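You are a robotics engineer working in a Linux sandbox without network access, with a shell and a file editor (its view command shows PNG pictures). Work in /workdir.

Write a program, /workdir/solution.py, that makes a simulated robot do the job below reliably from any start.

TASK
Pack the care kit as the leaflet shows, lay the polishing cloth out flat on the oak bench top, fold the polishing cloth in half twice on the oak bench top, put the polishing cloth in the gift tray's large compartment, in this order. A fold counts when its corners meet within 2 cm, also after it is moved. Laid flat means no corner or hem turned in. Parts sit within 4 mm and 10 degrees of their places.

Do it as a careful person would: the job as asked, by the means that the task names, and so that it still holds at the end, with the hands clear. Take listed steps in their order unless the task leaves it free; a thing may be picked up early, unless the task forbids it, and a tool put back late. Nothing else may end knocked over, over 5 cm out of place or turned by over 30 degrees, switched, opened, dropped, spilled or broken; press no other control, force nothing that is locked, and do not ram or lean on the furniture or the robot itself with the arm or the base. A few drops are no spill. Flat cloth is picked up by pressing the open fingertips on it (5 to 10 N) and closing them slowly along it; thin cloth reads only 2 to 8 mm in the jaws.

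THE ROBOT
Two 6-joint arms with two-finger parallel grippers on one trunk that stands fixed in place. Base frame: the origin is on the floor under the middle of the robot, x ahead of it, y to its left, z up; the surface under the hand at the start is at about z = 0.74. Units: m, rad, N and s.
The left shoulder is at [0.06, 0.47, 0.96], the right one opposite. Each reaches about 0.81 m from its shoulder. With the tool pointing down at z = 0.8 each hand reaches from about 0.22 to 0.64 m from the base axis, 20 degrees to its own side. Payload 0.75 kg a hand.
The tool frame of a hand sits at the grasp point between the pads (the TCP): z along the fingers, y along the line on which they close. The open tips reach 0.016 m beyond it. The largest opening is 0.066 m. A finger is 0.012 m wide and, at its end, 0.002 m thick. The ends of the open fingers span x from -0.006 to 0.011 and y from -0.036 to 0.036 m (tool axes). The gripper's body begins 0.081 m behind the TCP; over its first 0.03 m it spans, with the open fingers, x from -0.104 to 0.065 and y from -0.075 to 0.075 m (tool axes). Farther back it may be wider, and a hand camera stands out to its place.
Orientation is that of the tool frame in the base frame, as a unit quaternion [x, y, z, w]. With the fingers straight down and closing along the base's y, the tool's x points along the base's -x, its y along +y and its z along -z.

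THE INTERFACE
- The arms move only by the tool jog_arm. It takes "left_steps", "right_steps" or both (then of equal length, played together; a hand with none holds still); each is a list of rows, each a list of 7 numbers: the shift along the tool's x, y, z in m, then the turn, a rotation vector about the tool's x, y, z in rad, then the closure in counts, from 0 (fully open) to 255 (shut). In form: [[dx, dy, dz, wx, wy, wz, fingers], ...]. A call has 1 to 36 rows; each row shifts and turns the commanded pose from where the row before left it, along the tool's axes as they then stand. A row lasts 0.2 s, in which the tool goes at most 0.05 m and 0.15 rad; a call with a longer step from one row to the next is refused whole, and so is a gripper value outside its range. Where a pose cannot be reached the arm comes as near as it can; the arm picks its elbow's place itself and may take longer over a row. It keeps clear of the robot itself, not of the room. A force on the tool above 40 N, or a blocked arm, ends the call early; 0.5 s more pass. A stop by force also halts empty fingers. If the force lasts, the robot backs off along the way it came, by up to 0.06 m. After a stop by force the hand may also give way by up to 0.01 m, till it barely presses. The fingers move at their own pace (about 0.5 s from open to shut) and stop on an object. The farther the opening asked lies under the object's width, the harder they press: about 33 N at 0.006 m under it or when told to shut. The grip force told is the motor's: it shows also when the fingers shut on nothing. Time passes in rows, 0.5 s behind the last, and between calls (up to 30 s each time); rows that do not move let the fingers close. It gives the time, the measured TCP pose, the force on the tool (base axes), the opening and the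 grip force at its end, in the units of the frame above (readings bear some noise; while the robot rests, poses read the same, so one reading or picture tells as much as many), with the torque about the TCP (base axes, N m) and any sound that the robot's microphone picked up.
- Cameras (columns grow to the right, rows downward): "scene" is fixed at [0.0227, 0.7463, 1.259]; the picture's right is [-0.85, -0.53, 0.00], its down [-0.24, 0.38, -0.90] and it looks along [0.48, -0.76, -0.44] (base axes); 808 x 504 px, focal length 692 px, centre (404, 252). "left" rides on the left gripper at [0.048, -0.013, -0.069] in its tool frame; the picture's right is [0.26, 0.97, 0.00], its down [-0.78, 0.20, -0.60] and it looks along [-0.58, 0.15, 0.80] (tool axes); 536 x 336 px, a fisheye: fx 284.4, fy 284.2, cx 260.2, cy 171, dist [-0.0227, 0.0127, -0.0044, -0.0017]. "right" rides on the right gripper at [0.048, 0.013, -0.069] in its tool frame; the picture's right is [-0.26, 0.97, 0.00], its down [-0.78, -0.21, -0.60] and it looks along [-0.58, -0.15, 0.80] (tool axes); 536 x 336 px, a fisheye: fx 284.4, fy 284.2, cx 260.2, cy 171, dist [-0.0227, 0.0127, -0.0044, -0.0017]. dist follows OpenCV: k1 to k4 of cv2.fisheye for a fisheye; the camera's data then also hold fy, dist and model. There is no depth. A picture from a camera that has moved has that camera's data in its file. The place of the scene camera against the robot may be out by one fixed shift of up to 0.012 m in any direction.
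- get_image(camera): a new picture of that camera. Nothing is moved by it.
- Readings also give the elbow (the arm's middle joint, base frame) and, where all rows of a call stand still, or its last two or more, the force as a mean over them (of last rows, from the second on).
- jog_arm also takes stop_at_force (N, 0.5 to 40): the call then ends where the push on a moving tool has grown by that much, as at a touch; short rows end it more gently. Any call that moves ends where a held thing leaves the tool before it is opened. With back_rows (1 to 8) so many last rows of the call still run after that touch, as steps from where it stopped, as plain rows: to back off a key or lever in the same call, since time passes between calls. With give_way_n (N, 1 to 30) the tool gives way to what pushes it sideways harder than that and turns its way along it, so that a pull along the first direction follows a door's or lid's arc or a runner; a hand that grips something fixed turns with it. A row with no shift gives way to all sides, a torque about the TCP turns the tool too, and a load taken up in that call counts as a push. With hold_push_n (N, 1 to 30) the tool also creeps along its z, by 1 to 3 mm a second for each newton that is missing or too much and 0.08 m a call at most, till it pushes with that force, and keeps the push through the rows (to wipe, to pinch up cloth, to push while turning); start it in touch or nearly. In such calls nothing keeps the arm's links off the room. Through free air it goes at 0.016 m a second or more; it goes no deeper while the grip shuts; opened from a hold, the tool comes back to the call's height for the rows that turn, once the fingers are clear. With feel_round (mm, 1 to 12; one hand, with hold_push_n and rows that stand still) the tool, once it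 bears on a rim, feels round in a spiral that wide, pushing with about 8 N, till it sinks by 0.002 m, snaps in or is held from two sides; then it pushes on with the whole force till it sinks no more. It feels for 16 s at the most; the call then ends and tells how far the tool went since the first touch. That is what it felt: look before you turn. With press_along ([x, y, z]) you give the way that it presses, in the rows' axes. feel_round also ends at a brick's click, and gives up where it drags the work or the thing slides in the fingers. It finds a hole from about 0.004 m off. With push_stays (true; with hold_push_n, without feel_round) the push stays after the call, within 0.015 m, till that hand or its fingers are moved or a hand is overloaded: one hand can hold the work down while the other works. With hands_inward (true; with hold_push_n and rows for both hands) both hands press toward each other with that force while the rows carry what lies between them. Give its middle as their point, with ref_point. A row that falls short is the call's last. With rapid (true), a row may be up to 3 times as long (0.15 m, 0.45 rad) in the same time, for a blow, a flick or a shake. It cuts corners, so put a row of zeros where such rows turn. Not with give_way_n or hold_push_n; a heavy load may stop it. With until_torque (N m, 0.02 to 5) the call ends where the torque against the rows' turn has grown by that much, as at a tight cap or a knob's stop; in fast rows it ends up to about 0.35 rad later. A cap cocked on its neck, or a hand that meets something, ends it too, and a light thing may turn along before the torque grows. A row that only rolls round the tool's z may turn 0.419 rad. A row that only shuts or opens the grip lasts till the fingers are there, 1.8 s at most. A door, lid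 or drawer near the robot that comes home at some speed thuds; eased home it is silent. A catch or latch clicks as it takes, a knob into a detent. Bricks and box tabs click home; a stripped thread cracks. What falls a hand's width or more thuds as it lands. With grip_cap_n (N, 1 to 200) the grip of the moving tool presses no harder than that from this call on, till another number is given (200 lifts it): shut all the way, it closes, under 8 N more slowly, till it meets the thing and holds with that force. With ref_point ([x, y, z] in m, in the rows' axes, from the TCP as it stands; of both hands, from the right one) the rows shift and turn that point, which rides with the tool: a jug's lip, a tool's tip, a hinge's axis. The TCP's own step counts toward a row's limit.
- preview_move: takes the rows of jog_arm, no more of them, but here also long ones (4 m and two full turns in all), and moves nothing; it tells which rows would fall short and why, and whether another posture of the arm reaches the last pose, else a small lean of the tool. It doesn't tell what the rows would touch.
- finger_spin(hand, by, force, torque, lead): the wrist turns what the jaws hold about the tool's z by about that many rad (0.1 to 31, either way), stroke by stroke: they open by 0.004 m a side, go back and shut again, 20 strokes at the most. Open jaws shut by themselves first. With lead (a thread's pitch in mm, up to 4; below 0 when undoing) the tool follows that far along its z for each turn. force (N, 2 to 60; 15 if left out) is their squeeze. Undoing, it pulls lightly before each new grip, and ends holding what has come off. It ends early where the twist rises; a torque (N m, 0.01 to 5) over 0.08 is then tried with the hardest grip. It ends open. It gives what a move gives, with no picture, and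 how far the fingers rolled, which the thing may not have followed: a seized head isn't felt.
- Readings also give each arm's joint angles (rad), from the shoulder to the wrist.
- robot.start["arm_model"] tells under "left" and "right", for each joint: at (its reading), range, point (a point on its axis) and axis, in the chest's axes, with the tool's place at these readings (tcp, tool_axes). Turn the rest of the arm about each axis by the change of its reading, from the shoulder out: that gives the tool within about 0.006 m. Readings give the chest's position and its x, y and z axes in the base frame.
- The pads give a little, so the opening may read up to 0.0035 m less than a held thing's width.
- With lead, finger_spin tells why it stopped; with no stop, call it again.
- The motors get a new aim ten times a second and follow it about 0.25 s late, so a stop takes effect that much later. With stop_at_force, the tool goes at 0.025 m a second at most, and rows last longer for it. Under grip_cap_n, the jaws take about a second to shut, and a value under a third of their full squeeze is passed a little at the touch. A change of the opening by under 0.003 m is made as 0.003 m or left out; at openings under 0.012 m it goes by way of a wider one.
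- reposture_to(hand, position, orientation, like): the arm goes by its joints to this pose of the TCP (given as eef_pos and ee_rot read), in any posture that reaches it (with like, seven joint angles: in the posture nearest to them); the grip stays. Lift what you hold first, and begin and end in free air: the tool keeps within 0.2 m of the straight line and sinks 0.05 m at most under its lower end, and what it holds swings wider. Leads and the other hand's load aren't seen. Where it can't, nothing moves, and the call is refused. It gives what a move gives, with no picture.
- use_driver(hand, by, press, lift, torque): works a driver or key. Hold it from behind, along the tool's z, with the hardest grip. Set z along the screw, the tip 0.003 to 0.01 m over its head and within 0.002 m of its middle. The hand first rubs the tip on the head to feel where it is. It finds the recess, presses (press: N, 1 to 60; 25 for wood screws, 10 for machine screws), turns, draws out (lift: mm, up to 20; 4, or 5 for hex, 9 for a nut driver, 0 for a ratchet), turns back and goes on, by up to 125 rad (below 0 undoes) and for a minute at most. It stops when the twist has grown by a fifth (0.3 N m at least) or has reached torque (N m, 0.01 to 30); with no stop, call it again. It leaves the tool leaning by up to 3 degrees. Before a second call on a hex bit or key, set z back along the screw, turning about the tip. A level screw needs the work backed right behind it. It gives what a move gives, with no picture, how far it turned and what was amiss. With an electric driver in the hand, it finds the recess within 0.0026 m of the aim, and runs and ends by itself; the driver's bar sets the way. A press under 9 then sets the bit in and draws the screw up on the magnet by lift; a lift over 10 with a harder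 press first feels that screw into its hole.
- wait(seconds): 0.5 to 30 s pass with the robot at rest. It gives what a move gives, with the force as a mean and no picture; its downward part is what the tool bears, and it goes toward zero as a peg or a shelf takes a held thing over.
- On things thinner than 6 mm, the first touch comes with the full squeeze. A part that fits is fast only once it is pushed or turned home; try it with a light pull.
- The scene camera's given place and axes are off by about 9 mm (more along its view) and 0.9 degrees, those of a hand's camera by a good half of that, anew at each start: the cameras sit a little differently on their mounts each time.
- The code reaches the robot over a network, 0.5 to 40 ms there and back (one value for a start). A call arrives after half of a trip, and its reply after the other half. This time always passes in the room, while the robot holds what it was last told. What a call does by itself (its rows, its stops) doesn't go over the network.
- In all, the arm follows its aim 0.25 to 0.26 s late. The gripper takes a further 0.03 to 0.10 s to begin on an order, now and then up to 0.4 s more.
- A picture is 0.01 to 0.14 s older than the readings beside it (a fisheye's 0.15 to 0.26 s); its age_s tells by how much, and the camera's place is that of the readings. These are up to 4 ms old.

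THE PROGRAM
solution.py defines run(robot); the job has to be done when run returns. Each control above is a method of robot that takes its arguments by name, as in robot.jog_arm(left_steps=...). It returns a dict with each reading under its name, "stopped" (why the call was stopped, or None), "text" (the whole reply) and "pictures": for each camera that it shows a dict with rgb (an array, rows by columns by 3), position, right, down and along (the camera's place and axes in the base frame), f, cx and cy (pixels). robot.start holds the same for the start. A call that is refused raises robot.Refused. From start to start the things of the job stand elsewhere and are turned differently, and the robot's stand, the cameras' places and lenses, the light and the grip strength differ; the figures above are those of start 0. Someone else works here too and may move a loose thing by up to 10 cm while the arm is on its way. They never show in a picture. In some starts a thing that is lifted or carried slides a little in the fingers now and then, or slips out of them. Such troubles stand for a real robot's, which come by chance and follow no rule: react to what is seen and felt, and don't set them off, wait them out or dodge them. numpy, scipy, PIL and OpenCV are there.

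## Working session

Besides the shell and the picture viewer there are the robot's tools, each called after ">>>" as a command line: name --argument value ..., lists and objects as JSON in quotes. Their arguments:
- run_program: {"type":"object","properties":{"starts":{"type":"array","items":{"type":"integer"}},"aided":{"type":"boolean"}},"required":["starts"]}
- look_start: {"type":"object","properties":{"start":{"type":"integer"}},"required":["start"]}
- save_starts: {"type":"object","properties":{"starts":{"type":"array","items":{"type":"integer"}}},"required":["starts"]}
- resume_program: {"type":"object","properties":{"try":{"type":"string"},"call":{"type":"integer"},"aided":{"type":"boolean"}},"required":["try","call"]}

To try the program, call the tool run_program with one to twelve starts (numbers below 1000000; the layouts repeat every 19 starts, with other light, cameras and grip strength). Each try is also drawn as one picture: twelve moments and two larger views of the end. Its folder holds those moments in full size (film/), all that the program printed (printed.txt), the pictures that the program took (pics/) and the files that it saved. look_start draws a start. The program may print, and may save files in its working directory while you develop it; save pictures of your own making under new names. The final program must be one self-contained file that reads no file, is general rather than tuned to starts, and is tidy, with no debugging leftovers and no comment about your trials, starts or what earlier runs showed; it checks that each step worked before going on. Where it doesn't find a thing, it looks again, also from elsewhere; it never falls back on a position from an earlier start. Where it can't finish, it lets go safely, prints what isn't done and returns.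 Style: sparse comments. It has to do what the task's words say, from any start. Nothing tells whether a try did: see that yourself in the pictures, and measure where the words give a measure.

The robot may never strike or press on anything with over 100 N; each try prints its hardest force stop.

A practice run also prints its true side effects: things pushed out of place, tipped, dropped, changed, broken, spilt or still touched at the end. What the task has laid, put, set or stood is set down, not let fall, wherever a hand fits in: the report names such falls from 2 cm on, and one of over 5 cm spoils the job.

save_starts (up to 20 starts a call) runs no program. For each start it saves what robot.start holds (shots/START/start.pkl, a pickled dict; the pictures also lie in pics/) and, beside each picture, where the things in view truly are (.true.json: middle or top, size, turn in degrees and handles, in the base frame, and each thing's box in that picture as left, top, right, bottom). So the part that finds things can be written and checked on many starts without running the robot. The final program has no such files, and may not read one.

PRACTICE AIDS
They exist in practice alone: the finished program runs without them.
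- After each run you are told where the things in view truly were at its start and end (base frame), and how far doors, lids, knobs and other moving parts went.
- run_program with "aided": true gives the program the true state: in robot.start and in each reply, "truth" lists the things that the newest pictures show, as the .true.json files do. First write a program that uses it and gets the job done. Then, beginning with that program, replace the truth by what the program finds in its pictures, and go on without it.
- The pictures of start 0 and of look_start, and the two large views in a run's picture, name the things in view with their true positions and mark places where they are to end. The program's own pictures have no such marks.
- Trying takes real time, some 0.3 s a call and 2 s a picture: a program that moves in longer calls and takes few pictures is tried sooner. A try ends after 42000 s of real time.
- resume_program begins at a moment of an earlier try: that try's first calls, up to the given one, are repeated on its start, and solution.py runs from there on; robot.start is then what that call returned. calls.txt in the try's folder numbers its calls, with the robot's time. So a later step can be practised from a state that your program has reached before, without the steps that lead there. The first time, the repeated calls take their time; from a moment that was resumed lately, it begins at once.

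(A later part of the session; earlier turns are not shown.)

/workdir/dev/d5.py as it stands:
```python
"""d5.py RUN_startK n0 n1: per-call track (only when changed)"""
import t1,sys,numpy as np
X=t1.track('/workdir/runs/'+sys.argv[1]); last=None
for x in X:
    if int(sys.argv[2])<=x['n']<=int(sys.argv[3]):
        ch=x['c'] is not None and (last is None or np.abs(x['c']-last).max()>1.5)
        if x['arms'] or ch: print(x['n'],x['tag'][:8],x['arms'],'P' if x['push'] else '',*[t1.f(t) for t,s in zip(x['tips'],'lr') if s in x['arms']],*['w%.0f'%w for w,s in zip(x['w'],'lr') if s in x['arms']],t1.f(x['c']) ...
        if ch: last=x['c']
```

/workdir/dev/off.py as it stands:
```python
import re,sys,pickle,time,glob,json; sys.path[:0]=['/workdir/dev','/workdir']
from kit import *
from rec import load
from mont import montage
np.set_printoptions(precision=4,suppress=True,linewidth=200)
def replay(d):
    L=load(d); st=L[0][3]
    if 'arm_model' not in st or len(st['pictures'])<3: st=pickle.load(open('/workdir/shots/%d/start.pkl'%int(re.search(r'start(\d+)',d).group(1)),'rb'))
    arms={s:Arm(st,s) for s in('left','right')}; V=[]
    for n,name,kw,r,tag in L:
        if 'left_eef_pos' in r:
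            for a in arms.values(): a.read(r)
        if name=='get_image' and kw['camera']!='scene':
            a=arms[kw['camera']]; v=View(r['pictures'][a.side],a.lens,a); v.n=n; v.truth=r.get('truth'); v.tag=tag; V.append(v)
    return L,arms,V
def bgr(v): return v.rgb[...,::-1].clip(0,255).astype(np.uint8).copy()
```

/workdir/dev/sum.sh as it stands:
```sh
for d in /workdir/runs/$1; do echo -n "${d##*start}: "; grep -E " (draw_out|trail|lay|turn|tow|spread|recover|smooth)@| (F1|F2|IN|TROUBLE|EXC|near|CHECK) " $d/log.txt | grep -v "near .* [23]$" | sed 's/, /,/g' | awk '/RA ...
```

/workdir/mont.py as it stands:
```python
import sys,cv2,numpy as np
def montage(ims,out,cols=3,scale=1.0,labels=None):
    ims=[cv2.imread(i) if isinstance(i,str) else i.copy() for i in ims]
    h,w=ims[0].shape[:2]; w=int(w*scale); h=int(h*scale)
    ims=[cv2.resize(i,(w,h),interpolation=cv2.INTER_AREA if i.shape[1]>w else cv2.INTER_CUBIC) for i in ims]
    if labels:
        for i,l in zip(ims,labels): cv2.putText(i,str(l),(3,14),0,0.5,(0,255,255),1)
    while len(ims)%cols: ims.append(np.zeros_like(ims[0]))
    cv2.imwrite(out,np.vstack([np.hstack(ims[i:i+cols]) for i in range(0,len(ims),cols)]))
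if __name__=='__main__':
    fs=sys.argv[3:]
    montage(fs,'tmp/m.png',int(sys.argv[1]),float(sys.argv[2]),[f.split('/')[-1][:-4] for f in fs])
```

>>> run_program --starts '[1,2,3,4,6,8,9,10,11,13,14,17]' --aided true

```text
start 1: the program ran to its end; ended at 557 s after 278 calls; force stops 0; side effects: care basket was pushed out of place; picture: runs/116_start1/film.png
truly, at the start (base frame, m): silver dip jar middle [0.44, 0.313, 0.769], turned 39.0 degrees; gem wash bottle middle [0.545, 0.292, 0.786], turned 25.0 degrees; rouge stick middle [0.502, 0.267, 0.78], turned -91.0 degrees; polish stick middle [0.381, 0.28, 0.78], turned 82.0 degrees; buffing block middle [0.295, 0.286, 0.771], turned -71.0 degrees; polishing cloth middle [0.577, -0.387, 0.759], its own corners [[0.698, -0.346, 0.781], [0.531, -0.275, 0.745], [0.455, -0.415, 0.745], [0.626, -0.478, 0.747]], 41% lying open; oak bench top top [0.645, 0.085, 0.74], turned -90.0 degrees; gift tray's large compartment top [0.396, 0.085, 0.745], turned -90.0 degrees; gift tray middle [0.43, 0.085, 0.753], turned -90.0 degrees; care goods board middle [0.435, 0.267, 0.744], turned -91.0 degrees; small basket middle [0.574, -0.384, 0.77], turned -119.0 degrees
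truly, at the end (base frame, m): silver dip jar middle [0.44, 0.313, 0.769], turned 39.0 degrees; gem wash bottle middle [0.545, 0.292, 0.786], turned 25.0 degrees; rouge stick middle [0.502, 0.267, 0.78], turned -91.0 degrees; polish stick middle [0.381, 0.28, 0.78], turned 82.0 degrees; buffing block middle [0.295, 0.286, 0.771], turned -71.0 degrees; polishing cloth middle [0.476, -0.19, 0.749], its own corners [[0.552, -0.172, 0.767], [0.338, -0.246, 0.744], [0.361, -0.087, 0.743], [0.548, -0.192, 0.741]], 48% lying open; oak bench top top [0.645, 0.085, 0.74], turned -90.0 degrees; gift tray's large compartment top [0.399, 0.088, 0.745], turned -90.0 degrees; small basket middle [0.722, -0.48, 0.77], turned -91.0 degrees; care goods board middle [0.435, 0.267, 0.744], turned -91.0 degrees; gift tray middle [0.434, 0.088, 0.753], turned -90.0 degrees; teal t-shirt middle [0.627, 0.63, 0.766], its own corners (two of the hem, then the upper outer ends) [[0.604, 0.685, 0.746], [0.651, 0.66, 0.742], [0.593, 0.621, 0.741], [0.773, 0.632, 0.747]], the middle of its top edge [0.665, 0.591, 0.742], 20% lying open; care kit leaflet middle [0.764, 0.177, 0.873], turned -80.0 degrees

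start 2: the program ran to its end; ended at 465 s after 241 calls; force stops 0; side effects: care basket was pushed out of place; picture: runs/116_start2/film.png
truly, at the start (base frame, m): silver dip jar middle [0.404, 0.24, 0.772], turned 163.0 degrees; gem wash bottle middle [0.562, 0.265, 0.786], turned -90.0 degrees; rouge stick middle [0.507, 0.265, 0.78], turned -90.0 degrees; polish stick middle [0.352, 0.351, 0.75], turned -180.0 degrees; buffing block middle [0.305, 0.242, 0.771], turned -4.0 degrees; polishing cloth middle [0.484, -0.341, 0.759], its own corners [[0.559, -0.238, 0.781], [0.382, -0.275, 0.745], [0.4, -0.434, 0.745], [0.576, -0.387, 0.747]], 41% lying open; oak bench top top [0.645, 0.085, 0.74], turned -90.0 degrees; gift tray's large compartment top [0.396, 0.085, 0.745], turned -90.0 degrees; gift tray middle [0.43, 0.085, 0.753], turned -90.0 degrees; care goods board middle [0.44, 0.265, 0.744], turned -90.0 degrees; small basket middle [0.48, -0.34, 0.77], turned -84.0 degrees
truly, at the end (base frame, m): silver dip jar middle [0.404, 0.24, 0.772], turned 163.0 degrees; gem wash bottle middle [0.562, 0.265, 0.786], turned -90.0 degrees; rouge stick middle [0.507, 0.265, 0.78], turned -90.0 degrees; polish stick middle [0.352, 0.351, 0.75], turned -180.0 degrees; buffing block middle [0.305, 0.242, 0.771], turned -4.0 degrees; polishing cloth middle [0.394, 0.087, 0.75], its own corners [[0.332, 0.014, 0.747], [0.328, 0.023, 0.753], [0.336, 0.014, 0.754], [0.34, 0.011, 0.749]], 27% lying open; oak bench top top [0.645, 0.085, 0.74], turned -90.0 degrees; gift tray's large compartment top [0.396, 0.085, 0.745], turned -90.0 degrees; gift tray middle [0.43, 0.085, 0.753], turned -90.0 degrees; care goods board middle [0.44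, 0.265, 0.744], turned -90.0 degrees; care kit leaflet middle [0.791, 0.133, 0.873], turned -92.0 degrees; teal t-shirt middle [0.627, 0.63, 0.766], its own corners (two of the hem, then the upper outer ends) [[0.604, 0.685, 0.746], [0.651, 0.66, 0.742], [0.593, 0.621, 0.741], [0.773, 0.632, 0.747]], the middle of its top edge [0.665, 0.591, 0.742], 20% lying open

start 3: the program ran to its end; ended at 645 s after 328 calls; force stops 0; side effects: care basket was pushed out of place; picture: runs/116_start3/film.png
truly, at the start (base frame, m): silver dip jar middle [0.446, 0.293, 0.772], turned 47.0 degrees; gem wash bottle middle [0.625, 0.213, 0.778], turned 59.0 degrees; rouge stick middle [0.556, 0.27, 0.78], turned -42.0 degrees; polish stick middle [0.342, 0.206, 0.77], turned -174.0 degrees; buffing block middle [0.355, 0.333, 0.751], turned 110.0 degrees; polishing cloth middle [0.482, -0.459, 0.759], its own corners [[0.591, -0.393, 0.781], [0.413, -0.36, 0.745], [0.369, -0.514, 0.745], [0.55, -0.537, 0.747]], 40% lying open; oak bench top top [0.645, 0.085, 0.74], turned -90.0 degrees; gift tray's large compartment top [0.396, 0.085, 0.745], turned -90.0 degrees; gift tray middle [0.43, 0.085, 0.753], turned -90.0 degrees; small basket middle [0.479, -0.457, 0.77], turned -106.0 degrees; teal t-shirt middle [0.627, 0.63, 0.766], its own corners (two of the hem, then the upper outer ends) [[0.604, 0.685, 0.746], [0.651, 0.66, 0.742], [0.593, 0.621, 0.741], [0.773, 0.632, 0.747]], the middle of its top edge [0.665, 0.591, 0.742], 20% lying open
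truly, at the end (base frame, m): silver dip jar middle [0.446, 0.293, 0.772], turned 47.0 degrees; gem wash bottle middle [0.625, 0.213, 0.778], turned 59.0 degrees; rouge stick middle [0.556, 0.27, 0.78], turned -42.0 degrees; polish stick middle [0.342, 0.206, 0.77], turned -173.0 degrees; buffing block middle [0.355, 0.333, 0.751], turned 110.0 degrees; polishing cloth middle [0.388, 0.083, 0.75], its own corners [[0.325, 0.011, 0.746], [0.311, 0.03, 0.749], [0.35, -0.006, 0.753], [0.328, 0.02, 0.748]], 29% lying open; oak bench top top [0.645, 0.085, 0.74], turned -90.0 degrees; gift tray's large compartment top [0.396, 0.085, 0.745], turned -90.0 degrees; gift tray middle [0.43, 0.085, 0.753], turned -90.0 degrees; care goods board middle [0.44, 0.265, 0.744], turned -90.0 degrees; care kit leaflet middle [0.779, 0.037, 0.873], turned -91.0 degrees; teal t-shirt middle [0.627, 0.63, 0.766], its own corners (two of the hem, then the upper outer ends) [[0.604, 0.685, 0.746], [0.651, 0.66, 0.742], [0.593, 0.621, 0.741], [0.773, 0.632, 0.747]], the middle of its top edge [0.665, 0.591, 0.742], 20% lying open

start 4: the program ran to its end; ended at 456 s after 229 calls; force stops 0; side effects: care basket was pushed out of place; picture: runs/116_start4/film.png
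truly, at the start (base frame, m): silver dip jar middle [0.443, 0.265, 0.772], turned -90.0 degrees; gem wash bottle middle [0.636, 0.238, 0.755], turned 85.0 degrees; rouge stick middle [0.386, 0.287, 0.78], turned -91.0 degrees; polish stick middle [0.538, 0.344, 0.75], turned -180.0 degrees; buffing block middle [0.326, 0.265, 0.771], turned -90.0 degrees; polishing cloth middle [0.523, -0.386, 0.759], its own corners [[0.632, -0.319, 0.781], [0.454, -0.287, 0.745], [0.411, -0.441, 0.745], [0.592, -0.463, 0.747]], 40% lying open; oak bench top top [0.645, 0.085, 0.74], turned -90.0 degrees; gift tray's large compartment top [0.396, 0.085, 0.745], turned -90.0 degrees; gift tray middle [0.43, 0.085, 0.753], turned -90.0 degrees; care goods board middle [0.44, 0.265, 0.744], turned -90.0 degrees; small basket middle [0.52, -0.384, 0.77], turned -106.0 degrees
truly, at the end (base frame, m): silver dip jar middle [0.443, 0.265, 0.772], turned -90.0 degrees; gem wash bottle middle [0.636, 0.238, 0.755], turned 85.0 degrees; rouge stick middle [0.386, 0.287, 0.78], turned -91.0 degrees; polish stick middle [0.538, 0.344, 0.75], turned -180.0 degrees; buffing block middle [0.326, 0.265, 0.771], turned -90.0 degrees; polishing cloth middle [0.39, 0.087, 0.75], its own corners [[0.317, 0.022, 0.746], [0.327, 0.024, 0.751], [0.329, 0.021, 0.751], [0.326, 0.019, 0.748]], 26% lying open; oak bench top top [0.645, 0.085, 0.74], turned -90.0 degrees; gift tray's large compartment top [0.395, 0.085, 0.745], turned -90.0 degrees; gift tray middle [0.43, 0.085, 0.753], turned -90.0 degrees; care goods board middle [0.44, 0.265, 0.744], turned -90.0 degrees; care kit leaflet middle [0.778, 0.16, 0.873], turned -102.0 degrees

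start 6: the program ran to its end; ended at 502 s after 255 calls; force stops 0; side effects: care basket was pushed out of place; picture: runs/116_start6/film.png
truly, at the start (base frame, m): silver dip jar middle [0.398, 0.268, 0.772], turned -91.0 degrees; gem wash bottle middle [0.582, 0.235, 0.757], turned -102.0 degrees; rouge stick middle [0.452, 0.318, 0.772], turned 114.0 degrees; polish stick middle [0.323, 0.208, 0.768], turned 129.0 degrees; buffing block middle [0.283, 0.32, 0.768], turned -52.0 degrees; polishing cloth middle [0.525, -0.379, 0.759], its own corners [[0.608, -0.282, 0.781], [0.429, -0.306, 0.745], [0.435, -0.466, 0.745], [0.614, -0.431, 0.747]], 40% lying open; oak bench top top [0.595, 0.085, 0.74], turned -90.0 degrees; gift tray's large compartment top [0.346, 0.085, 0.745], turned -90.0 degrees; gift tray middle [0.38, 0.085, 0.753], turned -90.0 degrees; care goods board middle [0.394, 0.268, 0.744], turned -91.0 degrees; care kit leaflet middle [0.736, 0.131, 0.873], turned -79.0 degrees; small basket middle [0.522, -0.378, 0.77], turned -88.0 degrees
truly, at the end (base frame, m): silver dip jar middle [0.398, 0.268, 0.772], turned -91.0 degrees; gem wash bottle middle [0.582, 0.234, 0.757], turned -102.0 degrees; rouge stick middle [0.452, 0.318, 0.772], turned 114.0 degrees; polish stick middle [0.323, 0.208, 0.768], turned 129.0 degrees; buffing block middle [0.283, 0.32, 0.768], turned -52.0 degrees; polishing cloth middle [0.339, 0.101, 0.75], its own corners [[0.273, 0.032, 0.746], [0.268, 0.043, 0.749], [0.275, 0.037, 0.748], [0.28, 0.031, 0.748]], 26% lying open; oak bench top top [0.595, 0.085, 0.74], turned -90.0 degrees; gift tray's large compartment top [0.346, 0.085, 0.745], turned -90.0 degrees; gift tray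 middle [0.38, 0.085, 0.753], turned -90.0 degrees; care goods board middle [0.394, 0.268, 0.744], turned -91.0 degrees; teal t-shirt middle [0.577, 0.63, 0.766], its own corners (two of the hem, then the upper outer ends) [[0.554, 0.685, 0.746], [0.601, 0.66, 0.742], [0.543, 0.621, 0.741], [0.723, 0.632, 0.747]], the middle of its top edge [0.615, 0.591, 0.742], 20% lying open; care kit leaflet middle [0.736, 0.131, 0.873], turned -79.0 degrees

start 8: the program ran to its end; ended at 518 s after 262 calls; force stops 0; side effects: care basket was pushed out of place; picture: runs/116_start8/film.png
truly, at the start (base frame, m): silver dip jar middle [0.456, 0.273, 0.772], turned -86.0 degrees; gem wash bottle middle [0.516, 0.283, 0.786], turned 179.0 degrees; rouge stick middle [0.637, 0.207, 0.75], turned -170.0 degrees; polish stick middle [0.403, 0.286, 0.78], turned 180.0 degrees; buffing block middle [0.294, 0.279, 0.769], turned -131.0 degrees; polishing cloth middle [0.633, -0.456, 0.759], its own corners [[0.699, -0.346, 0.781], [0.526, -0.401, 0.745], [0.559, -0.557, 0.745], [0.73, -0.493, 0.747]], 40% lying open; oak bench top top [0.645, 0.085, 0.74], turned -90.0 degrees; gift tray's large compartment top [0.395, 0.085, 0.745], turned -90.0 degrees; teal t-shirt middle [0.627, 0.63, 0.766], its own corners (two of the hem, then the upper outer ends) [[0.604, 0.685, 0.746], [0.651, 0.66, 0.742], [0.593, 0.621, 0.741], [0.773, 0.632, 0.747]], the middle of its top edge [0.665, 0.591, 0.742], 20% lying open; gift tray middle [0.43, 0.085, 0.753], turned -90.0 degrees
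truly, at the end (base frame, m): silver dip jar middle [0.456, 0.273, 0.772], turned -86.0 degrees; gem wash bottle middle [0.516, 0.283, 0.786], turned 179.0 degrees; rouge stick middle [0.637, 0.207, 0.75], turned -170.0 degrees; polish stick middle [0.403, 0.286, 0.78], turned 180.0 degrees; buffing block middle [0.294, 0.279, 0.769], turned -131.0 degrees; polishing cloth middle [0.388, 0.095, 0.75], its own corners [[0.316, 0.031, 0.746], [0.317, 0.035, 0.752], [0.319, 0.035, 0.751], [0.322, 0.03, 0.747]], 26% lying open; oak bench top top [0.645, 0.085, 0.74], turned -90.0 degrees; gift tray's large compartment top [0.395, 0.085, 0.745], turned -90.0 degrees; gift tray middle [0.43, 0.085, 0.753], turned -90.0 degrees; care goods board middle [0.453, 0.272, 0.744], turned -86.0 degrees; teal t-shirt middle [0.627, 0.63, 0.766], its own corners (two of the hem, then the upper outer ends) [[0.604, 0.685, 0.746], [0.651, 0.66, 0.742], [0.593, 0.621, 0.741], [0.773, 0.632, 0.747]], the middle of its top edge [0.665, 0.591, 0.742], 20% lying open

start 9: the program ran to its end; ended at 545 s after 270 calls; force stops 0; side effects: care basket was pushed out of place; picture: runs/116_start9/film.png
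truly, at the start (base frame, m): silver dip jar middle [0.3, 0.265, 0.772], turned 167.0 degrees; gem wash bottle middle [0.578, 0.233, 0.786], turned 119.0 degrees; rouge stick middle [0.497, 0.294, 0.78], turned 12.0 degrees; polish stick middle [0.57, 0.353, 0.75], turned 1.0 degrees; buffing block middle [0.378, 0.333, 0.751], turned -90.0 degrees; polishing cloth middle [0.506, -0.325, 0.759], its own corners [[0.587, -0.226, 0.781], [0.408, -0.253, 0.745], [0.416, -0.413, 0.745], [0.595, -0.376, 0.747]], 40% lying open; oak bench top top [0.645, 0.085, 0.74], turned -90.0 degrees; gift tray's large compartment top [0.395, 0.085, 0.745], turned -90.0 degrees; gift tray middle [0.43, 0.085, 0.753], turned -90.0 degrees; care goods board middle [0.44, 0.265, 0.744], turned -90.0 degrees; small basket middle [0.502, -0.324, 0.77], turned -87.0 degrees; care kit leaflet middle [0.78, 0.054, 0.873], turned -105.0 degrees
truly, at the end (base frame, m): silver dip jar middle [0.3, 0.265, 0.772], turned 167.0 degrees; gem wash bottle middle [0.578, 0.233, 0.786], turned 119.0 degrees; rouge stick middle [0.497, 0.294, 0.78], turned 12.0 degrees; polish stick middle [0.57, 0.353, 0.75], turned 1.0 degrees; buffing block middle [0.378, 0.333, 0.751], turned -90.0 degrees; polishing cloth middle [0.394, 0.091, 0.749], its own corners [[0.336, 0.016, 0.746], [0.329, 0.031, 0.746], [0.339, 0.018, 0.748], [0.343, 0.014, 0.747]], 27% lying open; oak bench top top [0.645, 0.085, 0.74], turned -90.0 degrees; gift tray's large compartment top [0.395, 0.085, 0.745], turned -90.0 degrees; gift tray middle [0.43, 0.085, 0.753], turned -90.0 degrees; care goods board middle [0.44, 0.265, 0.744], turned -90.0 degrees; care kit leaflet middle [0.78, 0.054, 0.873], turned -105.0 degrees

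start 10: the program ran to its end; ended at 312 s after 157 calls; force stops 0; side effects: care basket was pushed out of place; picture: runs/116_start10/film.png
truly, at the start (base frame, m): silver dip jar middle [0.447, 0.243, 0.772], turned -78.0 degrees; gem wash bottle middle [0.627, 0.261, 0.756], turned 88.0 degrees; rouge stick middle [0.301, 0.342, 0.75], turned 0.0 degrees; polish stick middle [0.315, 0.206, 0.77], turned 113.0 degrees; buffing block middle [0.326, 0.265, 0.771], turned -90.0 degrees; polishing cloth middle [0.592, -0.406, 0.759], its own corners [[0.633, -0.285, 0.781], [0.475, -0.374, 0.745], [0.54, -0.52, 0.745], [0.694, -0.422, 0.747]], 40% lying open; oak bench top top [0.645, 0.085, 0.74], turned -90.0 degrees; gift tray's large compartment top [0.396, 0.085, 0.745], turned -90.0 degrees; care goods board middle [0.44, 0.265, 0.744], turned -90.0 degrees; gift tray middle [0.43, 0.085, 0.753], turned -90.0 degrees
truly, at the end (base frame, m): silver dip jar middle [0.447, 0.243, 0.772], turned -78.0 degrees; gem wash bottle middle [0.627, 0.261, 0.756], turned 88.0 degrees; rouge stick middle [0.301, 0.342, 0.75], turned 0.0 degrees; polish stick middle [0.315, 0.206, 0.77], turned 113.0 degrees; buffing block middle [0.326, 0.265, 0.771], turned -90.0 degrees; polishing cloth middle [0.403, -0.122, 0.743], its own corners [[0.546, -0.189, 0.741], [0.268, -0.185, 0.741], [0.265, -0.18, 0.743], [0.542, -0.186, 0.747]], 50% lying open; oak bench top top [0.645, 0.085, 0.74], turned -90.0 degrees; gift tray's large compartment top [0.396, 0.085, 0.745], turned -90.0 degrees; gift tray middle [0.43, 0.085, 0.753], turned -90.0 degrees; care kit leaflet middle [0.75, 0.059, 0.873], turned -93.0 degrees; care goods board middle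 [0.44, 0.265, 0.744], turned -90.0 degrees

start 11: the program ran to its end; ended at 499 s after 259 calls; force stops 0; side effects: care basket was pushed out of place; picture: runs/116_start11/film.png
truly, at the start (base frame, m): silver dip jar middle [0.448, 0.317, 0.768], turned -91.0 degrees; gem wash bottle middle [0.508, 0.237, 0.786], turned 137.0 degrees; rouge stick middle [0.498, 0.298, 0.78], turned -154.0 degrees; polish stick middle [0.386, 0.204, 0.771], turned -105.0 degrees; buffing block middle [0.285, 0.256, 0.768], turned -104.0 degrees; polishing cloth middle [0.662, -0.487, 0.759], its own corners [[0.778, -0.434, 0.781], [0.604, -0.381, 0.745], [0.543, -0.529, 0.745], [0.72, -0.572, 0.747]], 41% lying open; oak bench top top [0.645, 0.085, 0.74], turned -90.0 degrees; gift tray's large compartment top [0.395, 0.085, 0.745], turned -90.0 degrees; care goods board middle [0.448, 0.265, 0.744], turned -88.0 degrees; gift tray middle [0.43, 0.085, 0.753], turned -90.0 degrees
truly, at the end (base frame, m): silver dip jar middle [0.448, 0.317, 0.768], turned -91.0 degrees; gem wash bottle middle [0.508, 0.237, 0.786], turned 137.0 degrees; rouge stick middle [0.498, 0.298, 0.78], turned -154.0 degrees; polish stick middle [0.386, 0.204, 0.771], turned -103.0 degrees; buffing block middle [0.285, 0.256, 0.768], turned -104.0 degrees; polishing cloth middle [0.39, 0.101, 0.751], its own corners [[0.321, 0.03, 0.746], [0.32, 0.038, 0.747], [0.339, 0.055, 0.749], [0.327, 0.044, 0.748]], 26% lying open; oak bench top top [0.645, 0.085, 0.74], turned -90.0 degrees; gift tray's large compartment top [0.395, 0.085, 0.745], turned -90.0 degrees; gift tray middle [0.43, 0.085, 0.753], turned -90.0 degrees; care goods board middle [0.448,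 0.265, 0.744], turned -88.0 degrees; teal t-shirt middle [0.627, 0.631, 0.766], its own corners (two of the hem, then the upper outer ends) [[0.604, 0.686, 0.746], [0.65, 0.66, 0.742], [0.593, 0.621, 0.741], [0.773, 0.632, 0.747]], the middle of its top edge [0.665, 0.591, 0.742], 20% lying open

start 13: the program ran to its end; ended at 506 s after 253 calls; force stops 0; side effects: care basket was pushed out of place; picture: runs/116_start13/film.png
truly, at the start (base frame, m): silver dip jar middle [0.489, 0.235, 0.772], turned 81.0 degrees; gem wash bottle middle [0.398, 0.267, 0.786], turned -148.0 degrees; rouge stick middle [0.336, 0.341, 0.75], turned 180.0 degrees; polish stick middle [0.285, 0.35, 0.75], turned 6.0 degrees; buffing block middle [0.326, 0.265, 0.771], turned -90.0 degrees; polishing cloth middle [0.705, -0.418, 0.759], its own corners [[0.786, -0.319, 0.781], [0.607, -0.347, 0.745], [0.616, -0.507, 0.745], [0.795, -0.469, 0.747]], 40% lying open; oak bench top top [0.645, 0.085, 0.74], turned -90.0 degrees; gift tray's large compartment top [0.396, 0.085, 0.745], turned -90.0 degrees; gift tray middle [0.43, 0.085, 0.753], turned -90.0 degrees; care goods board middle [0.44, 0.265, 0.744], turned -90.0 degrees
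truly, at the end (base frame, m): silver dip jar middle [0.489, 0.235, 0.772], turned 81.0 degrees; gem wash bottle middle [0.398, 0.267, 0.786], turned -148.0 degrees; rouge stick middle [0.336, 0.341, 0.75], turned 180.0 degrees; polish stick middle [0.285, 0.35, 0.75], turned 6.0 degrees; buffing block middle [0.326, 0.265, 0.771], turned -90.0 degrees; polishing cloth middle [0.397, 0.102, 0.75], its own corners [[0.334, 0.02, 0.746], [0.332, 0.033, 0.749], [0.371, 0.023, 0.748], [0.333, 0.038, 0.748]], 28% lying open; oak bench top top [0.645, 0.085, 0.74], turned -90.0 degrees; gift tray's large compartment top [0.396, 0.085, 0.745], turned -90.0 degrees; gift tray middle [0.43, 0.085, 0.753], turned -90.0 degrees; care goods board middle [0.44, 0.265, 0.744], turned -90.0 degrees; care kit leaflet middle [0.751, 0.112, 0.873], turned -101.0 degrees; teal t-shirt middle [0.627, 0.63, 0.766], its own corners (two of the hem, then the upper outer ends) [[0.604, 0.685, 0.746], [0.651, 0.66, 0.742], [0.593, 0.621, 0.741], [0.773, 0.632, 0.747]], the middle of its top edge [0.665, 0.591, 0.742], 20% lying open

start 14: the program ran to its end; ended at 470 s after 240 calls; force stops 0; side effects: care basket was pushed out of place; picture: runs/116_start14/film.png
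truly, at the start (base frame, m): silver dip jar middle [0.396, 0.267, 0.772], turned -87.0 degrees; gem wash bottle middle [0.567, 0.206, 0.755], turned 38.0 degrees; rouge stick middle [0.412, 0.22, 0.772], turned -92.0 degrees; polish stick middle [0.295, 0.251, 0.78], turned 23.0 degrees; buffing block middle [0.489, 0.278, 0.771], turned -87.0 degrees; polishing cloth middle [0.67, -0.454, 0.759], its own corners [[0.745, -0.351, 0.781], [0.568, -0.389, 0.745], [0.587, -0.548, 0.745], [0.763, -0.5, 0.747]], 39% lying open; oak bench top top [0.595, 0.085, 0.74], turned -90.0 degrees; gift tray's large compartment top [0.346, 0.085, 0.745], turned -90.0 degrees; care goods board middle [0.393, 0.267, 0.744], turned -87.0 degrees; gift tray middle [0.38, 0.085, 0.753], turned -90.0 degrees; care kit leaflet middle [0.716, 0.157, 0.873], turned -87.0 degrees
truly, at the end (base frame, m): silver dip jar middle [0.396, 0.267, 0.772], turned -87.0 degrees; gem wash bottle middle [0.567, 0.206, 0.755], turned 38.0 degrees; rouge stick middle [0.412, 0.22, 0.772], turned -92.0 degrees; polish stick middle [0.295, 0.251, 0.78], turned 23.0 degrees; buffing block middle [0.489, 0.278, 0.771], turned -87.0 degrees; polishing cloth middle [0.34, 0.084, 0.75], its own corners [[0.279, 0.008, 0.746], [0.28, 0.019, 0.752], [0.285, 0.009, 0.751], [0.285, 0.008, 0.749]], 26% lying open; oak bench top top [0.595, 0.085, 0.74], turned -90.0 degrees; gift tray's large compartment top [0.346, 0.085, 0.745], turned -90.0 degrees; gift tray middle [0.38, 0.085, 0.753], turned -90.0 degrees; care goods board middle [0.393, 0.267, 0.744], turned -87.0 degrees; teal t-shirt middle [0.577, 0.63, 0.766], its own corners (two of the hem, then the upper outer ends) [[0.554, 0.685, 0.746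], [0.601, 0.66, 0.742], [0.543, 0.621, 0.741], [0.723, 0.632, 0.747]], the middle of its top edge [0.615, 0.591, 0.742], 20% lying open; care kit leaflet middle [0.716, 0.157, 0.873], turned -87.0 degrees

start 17: the program ran to its end; ended at 443 s after 229 calls; force stops 0; side effects: care basket was pushed out of place; picture: runs/116_start17/film.png
truly, at the start (base frame, m): silver dip jar middle [0.481, 0.285, 0.772], turned -170.0 degrees; gem wash bottle middle [0.542, 0.253, 0.786], turned 158.0 degrees; rouge stick middle [0.394, 0.254, 0.78], turned 77.0 degrees; polish stick middle [0.351, 0.206, 0.77], turned -150.0 degrees; buffing block middle [0.337, 0.291, 0.771], turned -96.0 degrees; polishing cloth middle [0.512, -0.339, 0.759], its own corners [[0.617, -0.265, 0.781], [0.437, -0.245, 0.745], [0.404, -0.401, 0.745], [0.586, -0.412, 0.747]], 40% lying open; oak bench top top [0.645, 0.085, 0.74], turned -90.0 degrees; gift tray's large compartment top [0.396, 0.085, 0.745], turned -90.0 degrees; care goods board middle [0.44, 0.265, 0.744], turned -90.0 degrees; gift tray middle [0.43, 0.085, 0.753], turned -90.0 degrees; small basket middle [0.509, -0.337, 0.77], turned -102.0 degrees
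truly, at the end (base frame, m): silver dip jar middle [0.481, 0.285, 0.772], turned -170.0 degrees; gem wash bottle middle [0.542, 0.253, 0.786], turned 158.0 degrees; rouge stick middle [0.394, 0.254, 0.78], turned 77.0 degrees; polish stick middle [0.352, 0.206, 0.77], turned -149.0 degrees; buffing block middle [0.337, 0.291, 0.771], turned -96.0 degrees; polishing cloth middle [0.391, 0.089, 0.75], its own corners [[0.333, 0.014, 0.746], [0.327, 0.021, 0.759], [0.327, 0.021, 0.756], [0.339, 0.015, 0.748]], 27% lying open; oak bench top top [0.645, 0.085, 0.74], turned -90.0 degrees; gift tray's large compartment top [0.396, 0.085, 0.745], turned -90.0 degrees; gift tray middle [0.43, 0.085, 0.753], turned -90.0 degrees; care goods board middle [0.44, 0.265, 0.744], turned -90.0 degrees
```

```bash
cd /workdir/dev; sh sum.sh '116_*' | cut -c1-640
```

```text
1: draw_out35 u35 w99 lay99 w00 smooth00 w00 FLAT.00(146,t287) {173  F1 [[14,-2,-6],[10,-8,2]]} u51 {208  near left tray -2} {216  F2 [[-13,4,3],[-122,85,4],[23,21,6]] 158 159} {216  CHECK [156,157] 0.25} trail41 u43 !lay trail48 recover48 !spread {278  EXC SystemError('time') [('run',63),('finish',2416),('spread',2170),('} 
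10: draw_out37 u39 w00 lay00 w00 FLAT.00(124,t246) recover50 recover50 recover50 recover50 recover50 recover50 recover50 recover50 recover50 recover50 recover50 recover50 recover50 recover50 recover50 {157  EXC Trouble("the cloth's folds do not come out even") [('run',63),('fi} 
11: draw_out39 u43 u43 w98 lay98 smooth99 smooth00 w99 FLAT.99(150,t289) {177  F1 [[12,-7,-9],[6,-18,3]]} u52 {220  F2 [[-2,4,2],[-2,16,4],[-5,8,6]] 16 17} u26 {249  IN [[0,10,1],[18,26,3],[6,15,4]] 32 32} {259  IN [[-1,8,1],[6,14,2],[18,25,3]] 31 31} 
13: draw_out36 u37 u37 w00 lay00 w00 smooth00 FLAT.00(144,t286) {171  F1 [[18,1,-8],[12,-28,-3]]} u52 {214  F2 [[18,33,0],[-16,3,2],[-3,3,3]] 45 45} u28 {243  IN [[37,3,2],[-1,19,2],[-2,15,4]] 41 41} {253  IN [[37,3,2],[-1,18,2],[-2,13,3]] 41 41} 
14: draw_out35 u40 w99 lay99 smooth99 w99 FLAT.99(133,t261) {158  F1 [[1,-4,-9],[-5,4,-1]]} u50 {201  F2 [[1,4,4],[1,3,5],[-1,2,8]] 4 8} u25 {230  IN [[6,0,4],[6,1,5],[2,11,8]] 12 14} {240  IN [[6,0,3],[6,1,5],[1,11,6]] 12 13} 
17: draw_out37 u38 w00 lay00 w00 FLAT.00(120,t235) {147  F1 [[-1,-3,-9],[-8,3,-2]]} u51 {190  F2 [[0,5,2],[2,5,9],[1,2,16]] 5 16} u26 {219  IN [[6,1,2],[-2,6,14],[-3,9,19]] 12 21} {229  IN [[6,1,2],[-6,7,10],[-6,7,13]] 13 17} 
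2: draw_out36 u41 w99 lay99 smooth99 w99 FLAT.99(134,t256) {159  F1 [[-1,-3,-7],[-7,0,-3]]} u51 {202  F2 [[3,7,1],[0,8,13],[-2,4,19]] 8 20} u26 {231  IN [[9,-3,1],[-3,10,7],[5,1,8]] 18 19} {241  IN [[8,-3,2],[-4,9,6],[4,0,7]] 17 17} 
3: draw_out41 u42 u44 w99 lay99 smooth00 w00 FLAT.00(143,t284) recover93 w99 w98 w99 smooth99 FLAT.99(219,t440) {246  F1 [[6,-2,-6],[1,-13,-8]]} u51 {289  F2 [[-9,4,3],[-13,-5,5],[9,13,10]] 28 29} u28 {318  IN [[2,8,2],[-14,18,3],[25,-18,7]] 53 53} {328  IN [[3,9,2],[-14,19,3],[25,-17,7]] 53 53} 
4: draw_out37 u41 w00 lay00 w00 FLAT.00(122,t241) {147  F1 [[-5,-7,-5],[-11,3,-1]]} u52 {190  F2 [[5,8,4],[7,10,16],[10,10,16]] 14 21} u24 {219  IN [[9,-4,2],[12,0,8],[10,4,10]] 12 15} {229  IN [[9,-3,2],[10,2,5],[12,-1,5]] 12 13} 
6: draw_out34 u36 u37 w98 lay98 smooth99 w00 FLAT.00(146,t289) {173  F1 [[4,-4,-3],[-8,1,-7]]} u50 {216  F2 [[-1,6,2],[-1,2,3],[-2,-1,6]] 7 8} u26 {245  IN [[1,5,2],[6,0,2],[-5,11,5]] 16 16} {255  IN [[2,5,2],[7,-1,2],[-5,11,3]] 17 17} 
8: draw_out35 u36 w99 lay99 smooth00 smooth00 w99 FLAT.99(155,t312) {180  F1 [[-1,-4,-8],[-11,3,-2]]} u51 {223  F2 [[1,6,2],[-2,2,4],[-3,-2,6]] 9 10} u27 {252  IN [[6,-1,1],[3,3,5],[2,4,7]] 6 9} {262  IN [[6,-1,1],[3,4,5],[1,4,6]] 7 9} 
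9: draw_out32 u32 w95 lay95 smooth00 smooth98 smooth00 w99 w99 FLAT.99(163,t337) {188  F1 [[-5,-6,-4],[0,14,-3]]} u51 {231  F2 [[5,6,1],[3,15,3],[-4,16,9]] 16 19} u26 {260  IN [[-3,19,0],[7,-2,1],[3,2,2]] 23 23} {270  IN [[-7,15,0],[7,-2,1],[3,2,2]] 22 22} 
```

```bash
cd /workdir/dev; timeout 550 python3 d7.py 116 2>&1 | tail -30; awk '$1>=124' ../runs/116_start10/log.txt | cut -c1-200 | head -14; awk '$1>=143' ../runs/116_start3/log.txt | cut -c1-200 | head -6; cat d6.py
```

```text
         L: see, refreshed | hover, h16, h3 | gathered ; R same
116_1     0   3 |   0  -3  -3   3 lean 0.5  ; -1  -1 |  -4   2   1   2 lean 0.0  ; [424,-71,65] [10,-8]
116_10   -5  -4 |  -7  -9  -6  -3 lean 0.6  ;-10 -11 | -11 -10  -7  -5 lean 0.0  ; [413,-80,63] [3,-5]
116_11    0   1 |  -2  -5   0   2 lean 0.4  ; -4  -7 |  -5  -3  -4  -2 lean 0.0  ; [415,-76,59] [6,-18]
116_13   -1  -2 |  -6  -5  -3  -1 lean 0.5  ; -3  -5 |  -4  -3  -3  -1 lean 0.0  ; [418,-71,59] [12,-28]
116_14    3   3 |   1  -1   1   4 lean 0.4  ;  3   3 |   1   2   1   5 lean 0.0  ; [404,-77,61] [-5,4]
116_17   -2  -5 |  -2  -6  -5  -2 lean 0.6  ; -6  -7 |  -8  -5  -5  -2 lean 0.0  ; [420,-77,62] [-8,3]
116_2    -2  -3 |  -4  -3  -3   0 lean 0.5  ; -7  -8 | -10  -7  -5  -3 lean 0.0  ; [418,-80,60] [-7,0]
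116_3    -3  -3 |  -5  -6  -3  -2 lean 0.6  ; -6  -7 |  -7  -5  -5  -3 lean 0.0  ; [408,-77,58] [269,-28]
116_4     0   3 |  -2  -4   0  -1 lean 0.5  ; -3  -4 |  -7  -2  -1   0 lean 0.0  ; [407,-72,58] [-11,3]
116_6     2  -1 |   2  -1   1   3 lean 0.5  ;  0  -2 |  -2   1   1   4 lean 0.0  ; [413,-77,62] [-8,1]
116_8     1   1 |  -3  -3   1   1 lean 0.6  ; -2  -2 |  -2  -2  -1   0 lean 0.0  ; [410,-78,60] [-11,3]
116_9     6   7 |   4   3   5   8 lean 0.5  ; -1  -2 |  -3   0   1   3 lean 0.0  ; [401,-75,60] [0,14]
 124  246    see@116  share 0.95 c[411, -202] short 13  w30.2/65.5 [[561,-343,1],[560,-73,1],[281,-66,1],[282,-342,6]] 1.00
 124  246   spread@4  share 0.95 c[411, -202] short 13  w30.2/65.5 [[561,-343,1],[560,-73,1],[281,-66,1],[282,-342,6]] 1.00
 135  284    take_midline@124   w1.9/2.4 [[539,-346,1],[539,-68,1],[301,-68,1],[309,-345,5]] 0.85
 136  284    pinched
 140  297    release [299, -80, 14] [526, -70, 9] [[555,-192,1],[276,-189,1],[274,-184,3],[551,-190,7]] 0.49
 142  300   first_fold@124   w24.7/24.7 [[552,-193,1],[274,-189,1],[271,-184,3],[548,-190,7]] 0.50
 143  301      stopped an arm has not got to its goal
 143  301   see@142 RAISED Stopped('an arm has not got to its goal')
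 143  301   recover@143   w24.7/24.7 [[552,-193,1],[274,-189,1],[271,-184,3],[548,-190,7]] 0.50
 144  301      stopped an arm has not got to its goal
 144  301   see@143 RAISED Stopped('an arm has not got to its goal')
 144  301   recover@144   w24.7/24.7 [[552,-193,1],[274,-189,1],[271,-184,3],[548,-190,7]] 0.50
 145  302      stopped an arm has not got to its goal
 145  302   see@144 RAISED Stopped('an arm has not got to its goal')
 143  284    see@137  share 0.95 c[401, -203] short 15  w30.2/65.6 [[545,-348,2],[552,-83,3],[274,-62,6],[265,-335,6]] 1.00
 143  284   spread@4  share 0.95 c[401, -203] short 15  w30.2/65.6 [[545,-348,2],[552,-83,3],[274,-62,6],[265,-335,6]] 1.00
 156  323    take_midline@143 RAISED Trouble('the cloth cannot be pinched')
 156  323   first_fold@143 RAISED Trouble('the cloth cannot be pinched')
 156  323   recover@156   w25.0/25.2 [[520,-366,1],[559,-95,3],[290,-67,7],[286,-341,6]] 0.93
 165  341   see@156  share 0.89 c[409, -206] short 24  w25.0/65.7 [[520,-366,1],[559,-95,3],[290,-67,7],[286,-341,6]] 0.93
"""F1 stages: flat sides/heights, pinch offsets, hanging dz, final"""
import t1,sys,numpy as np
from numpy.linalg import norm
print('        sides 01 12 23 30 shear z0-3 | L: off z R: off z | after gather asymL asymR | hang dzNear dzFar gap | near far')
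for d in t1.dirs(sys.argv[1:]):
    X=t1.track(d); I=[i for i,x in enumerate(X) if x['tag']=='take_midline' and x['push'] and x['arms']=='l']
    if not I: continue
    i=I[0]; c=X[i-1]['c']; T=X[i-1]['tips']; 
    if not(c[0,0]>c[3,0]+200 and c[1,1]>c[0,1]+200): continue
    F=[x for x in X[i:i+12] if x['tag']=='first_fold' and x['arms']=='lr']; e=X[i+17]['c']
    if len(F)<3: continue
    def off(c,t,a,b): u=(c[a]-c[b])/norm(c[a]-c[b]); return (t-(c[a]+c[b])/2)[:2]@u[:2]
    g=X[i+2]; h=F[1]['c']
    print('%-8s'%t1.nm(d),*['%3d'%norm(c[k]-c[(k+1)%4]) for k in range(4)],'%3d'%(norm(c[1]-c[3])-norm(c[0]-c[2])),'%-12s'%t1.f(c[:,2]),'|%3d %2d %3d %2d'%(off(c,T[0],1,2),X[i]['tips'][0][2],off(c,T[1],0,3),X[i+1]['tips'][1][2]),'|%3d %3d'%(off(g['c'],g['tips'][0],1,2),off(g['c'],g['tips'][1],0,3)),'| %-13s %-13s'%(t1.f(h[1]-h[2]),t1.f(h[0]-h[3])),'|',t1.f((e[1]-e[2])[:2]),t1.f((e[0]-e[3])[:2]),''.join('S' if x['stopped'] else '.' for x in X[i:i+2]))
```

```bash
cd /workdir/dev; python3 d6.py 116 115 114; python3 d5.py 116_start10 139 146 | cut -c1-200; sed -n 140,147p ../runs/116_start10/calls.txt | cut -c1-300
```

```text
        sides 01 12 23 30 shear z0-3 | L: off z R: off z | after gather asymL asymR | hang dzNear dzFar gap | near far
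116_1    271 277 275 275  -6 [2,1,1,6]    | -2  8   0  4 | -8  -3 | [25,3,-25]    [18,20,-6]    | [10,-8] [14,-2] .S
116_10   270 279 277 277  -7 [1,1,1,6]    | -6  9  -6  3 |-11  -8 | [8,6,-10]     [5,24,-4]     | [3,-5] [4,-3] ..
116_11   273 276 274 277  -9 [1,1,4,9]    |  0  7  -3  2 | -9  -5 | [10,15,-26]   [12,11,-7]    | [6,-18] [12,-7] ..
116_13   271 279 269 278  -5 [1,1,2,7]    | -3  9  -1  2 |-10  -3 | [15,14,-37]   [19,12,-2]    | [12,-28] [18,1] ..
116_14   269 278 273 273  -4 [10,4,1,5]   |  0  9   2  2 |  3   0 | [2,8,-6]      [3,22,-2]     | [-5,4] [1,-4] S.
116_17   268 278 271 279  -8 [1,7,1,8]    | -4  8  -3  1 | -4  -4 | [0,15,-4]     [3,10,-6]     | [-8,3] [-1,-3] ..
116_2    265 278 270 278  -5 [1,3,2,6]    | -2  9  -3  3 | -1  -6 | [-2,7,-10]    [5,8,-5]      | [-7,0] [-1,-3] ..
116_4    268 280 273 275  -6 [1,1,1,4]    |  0  9   0  3 |  0  -3 | [-4,8,-4]     [-3,7,-9]     | [-11,3] [-5,-7] ..
116_6    270 274 268 279  -3 [1,1,11,3]   |  0  8   1  4 | -1  -3 | [4,6,-11]     [11,8,-5]     | [-8,1] [4,-4] ..
116_8    271 279 265 274  -6 [1,2,1,7]    |  1  6   0  1 | -2  -4 | [-5,14,-4]    [6,19,-9]     | [-11,3] [-1,-4] ..
116_9    263 265 273 276 -23 [1,1,3,4]    |  4  8   2  2 |  6   0 | [6,5,4]       [-1,18,-2]    | [0,14] [-5,-6] ..
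115_106  271 277 270 270   2 [11,1,10,4]  |  2  7  -1  2 |  0  -4 | [-5,3,10]     [-1,22,-1]    | [-10,9] [-5,1] ..
115_107  266 276 270 280 -12 [1,2,3,7]    |  8  8   1  4 |  4   1 | [-1,6,-6]     [3,7,-6]      | [-4,-2] [3,-2] ..
115_108  269 277 269 278 -14 [1,3,3,1]    |  3  7  -4  3 |  0  -3 | [-2,11,-5]    [6,8,-7]      | [-7,2] [3,-4] ..
115_109  272 276 265 260 -21 [1,1,2,2]    |  6  8   0  0 |  1   6 | [8,6,-10]     [17,-5,8]     | [5,1] [15,15] ..
115_110  269 276 272 280  -5 [1,1,6,7]    |  5  9  -2  4 |  2   0 | [-3,7,-7]     [1,16,-5]     | [-9,1] [-2,-4] ..
115_111  273 270 268 277 -12 [1,1,5,6]    |  8  9  -2  3 |  3   0 | [-4,11,-3]    [1,25,-4]     | [-8,2] [-2,-5] ..
115_112  270 279 267 279 -11 [1,3,1,5]    | 12  8   0  2 | 15   2 | [-3,3,17]     [-2,10,-7]    | [-7,14] [-3,-5] ..
115_113  270 278 273 277 -10 [1,2,1,4]    |  0  8   0  4 |  0  -1 | [-2,10,-4]    [3,20,-3]     | [-8,7] [-1,-2] ..
115_114  271 276 271 278  -7 [1,4,9,4]    |  8  8   2  3 |  0   1 | [-6,17,-8]    [0,26,-4]     | [-12,2] [-1,-1] ..
115_115  268 278 271 270 -14 [1,4,2,1]    | -3  8  -7  4 | -6  -8 | [-2,14,-5]    [2,8,-10]     | [-6,-2] [1,-6] ..
115_116  270 277 272 277  -9 [1,1,8,6]    |  0  8  -4  3 |  1  -4 | [-2,17,-5]    [-2,23,-5]    | [-8,4] [-3,-4] ..
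115_117  267 265 267 281  -5 [1,4,12,5]   | 10 10  -2  1 | 17  -2 | [-23,25,27]   [-15,26,-10]  | [-21,34] [-17,1] .S
114_0    268 276 268 278  -9 [1,4,10,8]   |  6  8  -1  3 |  4  -3 | [-4,18,-5]    [4,19,-4]     | [-7,3] [1,-4] ..
114_10   270 278 270 279  -5 [1,2,9,5]    |  0  9  -9  3 | -2  -9 | [-6,16,-9]    [0,23,-4]     | [-11,0] [-3,-2] ..
114_12   268 276 269 276  -9 [3,5,8,8]    |  1  9  -1  4 |  0  -1 | [-6,21,-3]    [-2,27,-3]    | [-12,6] [-5,-5] ..
114_15   269 280 269 277  -7 [1,1,2,1]    |  2 10  -3  3 |  0  -1 | [0,1,-4]      [0,15,-5]     | [-9,4] [-2,-3] ..
114_16   268 273 269 281 -11 [1,3,2,3]    |  3  8  -5  4 |  0  -7 | [-2,9,-8]     [5,11,-6]     | [-6,-1] [2,-4] ..
114_2    274 278 266 274  -5 [1,1,1,1]    |  1  9  -5  3 | -1  -3 | [-6,19,-8]    [2,16,-2]     | [-12,3] [-2,2] ..
114_3    270 277 270 277 -13 [1,1,4,7]    |  3 10  -5  2 |  0  -4 | [0,2,-5]      [5,23,-5]     | [-6,4] [3,-1] ..
114_4    270 275 268 274  -9 [1,1,12,4]   |  6  9  -1  3 | -1  -2 | [-2,9,-8]     [6,13,-5]     | [-12,3] [-1,-6] ..
114_5    272 277 269 276  -4 [1,1,9,3]    | -2  9  -6  3 | -3  -4 | [-2,7,-5]     [1,16,-4]     | [-10,3] [-2,-3] ..
114_7    270 279 275 276 -18 [1,3,3,5]    |  3 10  -5  4 |  0  -3 | [1,7,-2]      [0,1,-6]      | [-5,3] [-2,-7] ..
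139 first_fo lr  [299,-80,14] [526,-70,9] w1 w2 [[555,-192,1],[276,-189,1],[274,-184,3],[551,-190,7]] 
141 first_fo lr  [295,-79,13] [527,-69,8] w25 w25 [[552,-193,1],[274,-189,1],[271,-184,3],[548,-190,7]] 
142 first_fo lr  [295,-80,80] [527,-70,79] w25 w25  
143 see l  [291,-71,112] w25  
144 see l  [290,-70,112] w25  
145 see l  [290,-70,112] w25  
146 see l  [290,-70,112] w25  
140 297.3 s get_image
141 298.5 s jog_arm
142 300.0 s jog_arm
143 301.0 s jog_arm
144 301.8 s jog_arm
145 302.6 s jog_arm
146 303.4 s jog_arm
147 304.2 s jog_arm
```

```bash
cd /workdir/dev; cat off.py | head -40; python3 - <<'EOF'
from off import *
L,arms,V=replay('/workdir/runs/116_start10')
for n in (142,143,144):
    x=L[n]; print(type(x), [type(y) for y in x] if isinstance(x,(list,tuple)) else x.keys())
    r=[y for y in (x if isinstance(x,(list,tuple)) else x.values()) if isinstance(y,dict) and 'text' in y]
    print(r[0]['text'][:900] if r else None)
EOF
```

```text
import re,sys,pickle,time,glob,json; sys.path[:0]=['/workdir/dev','/workdir']
from kit import *
from rec import load
from mont import montage
np.set_printoptions(precision=4,suppress=True,linewidth=200)
def replay(d):
    L=load(d); st=L[0][3]
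    if 'arm_model' not in st or len(st['pictures'])<3: st=pickle.load(open('/workdir/shots/%d/start.pkl'%int(re.search(r'start(\d+)',d).group(1)),'rb'))
    arms={s:Arm(st,s) for s in('left','right')}; V=[]
    for n,name,kw,r,tag in L:
        if 'left_eef_pos' in r:
            for a in arms.values(): a.read(r)
        if name=='get_image' and kw['camera']!='scene':
            a=arms[kw['camera']]; v=View(r['pictures'][a.side],a.lens,a); v.n=n; v.truth=r.get('truth'); v.tag=tag; V.append(v)
    return L,arms,V
def bgr(v): return v.rgb[...,::-1].clip(0,255).astype(np.uint8).copy()
<class 'tuple'> [<class 'int'>, <class 'str'>, <class 'dict'>, <class 'dict'>, <class 'str'>]
clock: 300.0
left_eef_pos: [0.2957, -0.0708, 0.8303]
left_ee_rot: [0.108, 0.987, -0.12, 0.022]
left_ft_force: [1.8, -2.9, -8.9]
left_ft_torque: [-0.23, -0.05, 0.05]
left_width: 0.0247
left_grasp_force: 0.2
left_joint angles: [1.131, 0.824, 0.0, 1.075, 0.103, 1.019, 0.869]
left_elbow: [0.1711, 0.234, 1.12]
right_eef_pos: [0.5222, -0.0571, 0.8374]
right_ee_rot: [0.085, 0.981, -0.037, 0.173]
right_ft_force: [4.6, 4.5, -6.5]
right_ft_torque: [0.16, -0.24, 0.08]
right_width: 0.0247
right_grasp_force: 0.1
right_joint angles: [0.831, 1.04, 0.0, 0.649, -0.33, 1.309, 1.066]
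right_elbow: [0.2549, -0.2569, 1.0601]
left joints allow a turn about the tool's z of: [3.84, -2.094]
right joints allow a turn about the tool's z of: [1.92, -4.014]
chest position: [0.0001, -0.0001, 0.96]
chest axes: [[1.0, 0.0, 0.0], [0.0, 1.0, 0.0], [0.0, 0.0, 1.0]]
<class 'tuple'> [<class 'int'>, <class 'str'>, <class 'dict'>, <class 'dict'>, <class 'str'>]
clock: 301.0
left_eef_pos: [0.2912, -0.061, 0.8623]
left_ee_rot: [0.107, 0.986, -0.122, 0.023]
left_ft_force: [9.5, -19.7, -3.2]
left_ft_torque: [-0.26, -0.1, 0.04]
left_width: 0.0247
left_grasp_force: 0.1
left_joint angles: [1.129, 0.737, 0.0, 1.126, 0.101, 1.049, 0.871]
left_elbow: [0.1651, 0.2481, 1.1419]
left hand out of reach, approached as far as the arm can: row 2 (row 2: the arm would meet the other arm; short by 0.007 m and 0.0 rad)
right_eef_pos: [0.5225, -0.057, 0.8384]
right_ee_rot: [0.085, 0.98, -0.036, 0.174]
right_ft_force: [7.4, 7.0, -5.1]
right_ft_torque: [0.15, -0.22, 0.06]
right_width: 0.0247
right_grasp_force: 0.1
right_joint angles: [0.831, 1.038, 0.0, 0.649, -0.33, 1.309, 1.066]
right_elbow: [0.255, -0.2571, 1.0608]
left joints allow a turn about the tool's z of: [0.0, -2.094]
chest position: [0.0001, -0.0001, 0.96]
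chest axes: [[1.0, 0.0, 0.0], [0.0, 1.0, 0.0], [0.
<class 'tuple'> [<class 'int'>, <class 'str'>, <class 'dict'>, <class 'dict'>, <class 'str'>]
clock: 301.8
left_eef_pos: [0.291, -0.0607, 0.8622]
left_ee_rot: [0.107, 0.987, -0.121, 0.022]
left_ft_force: [9.8, -19.2, -3.1]
left_ft_torque: [-0.23, -0.09, 0.0]
left_width: 0.0247
left_grasp_force: 0.0
left_joint angles: [1.129, 0.737, 0.0, 1.126, 0.101, 1.051, 0.871]
left_elbow: [0.1651, 0.2481, 1.1419]
left hand out of reach, approached as far as the arm can: row 1 (row 1: the arm would meet the other arm; short by 0.02 m and 0.017 rad)
right_eef_pos: [0.5225, -0.057, 0.8384]
right_ee_rot: [0.085, 0.98, -0.036, 0.174]
right_ft_force: [7.2, 8.1, -4.4]
right_ft_torque: [0.13, -0.21, 0.08]
right_width: 0.0247
right_grasp_force: 0.2
right_joint angles: [0.831, 1.038, 0.0, 0.649, -0.33, 1.309, 1.066]
right_elbow: [0.255, -0.2571, 1.0608]
left joints allow a turn about the tool's z of: [0.0, -2.094]
chest position: [0.0001, -0.0001, 0.96]
chest axes: [[1.0, 0.0, 0.0], [0.0, 1.0, 0.0], [0
```

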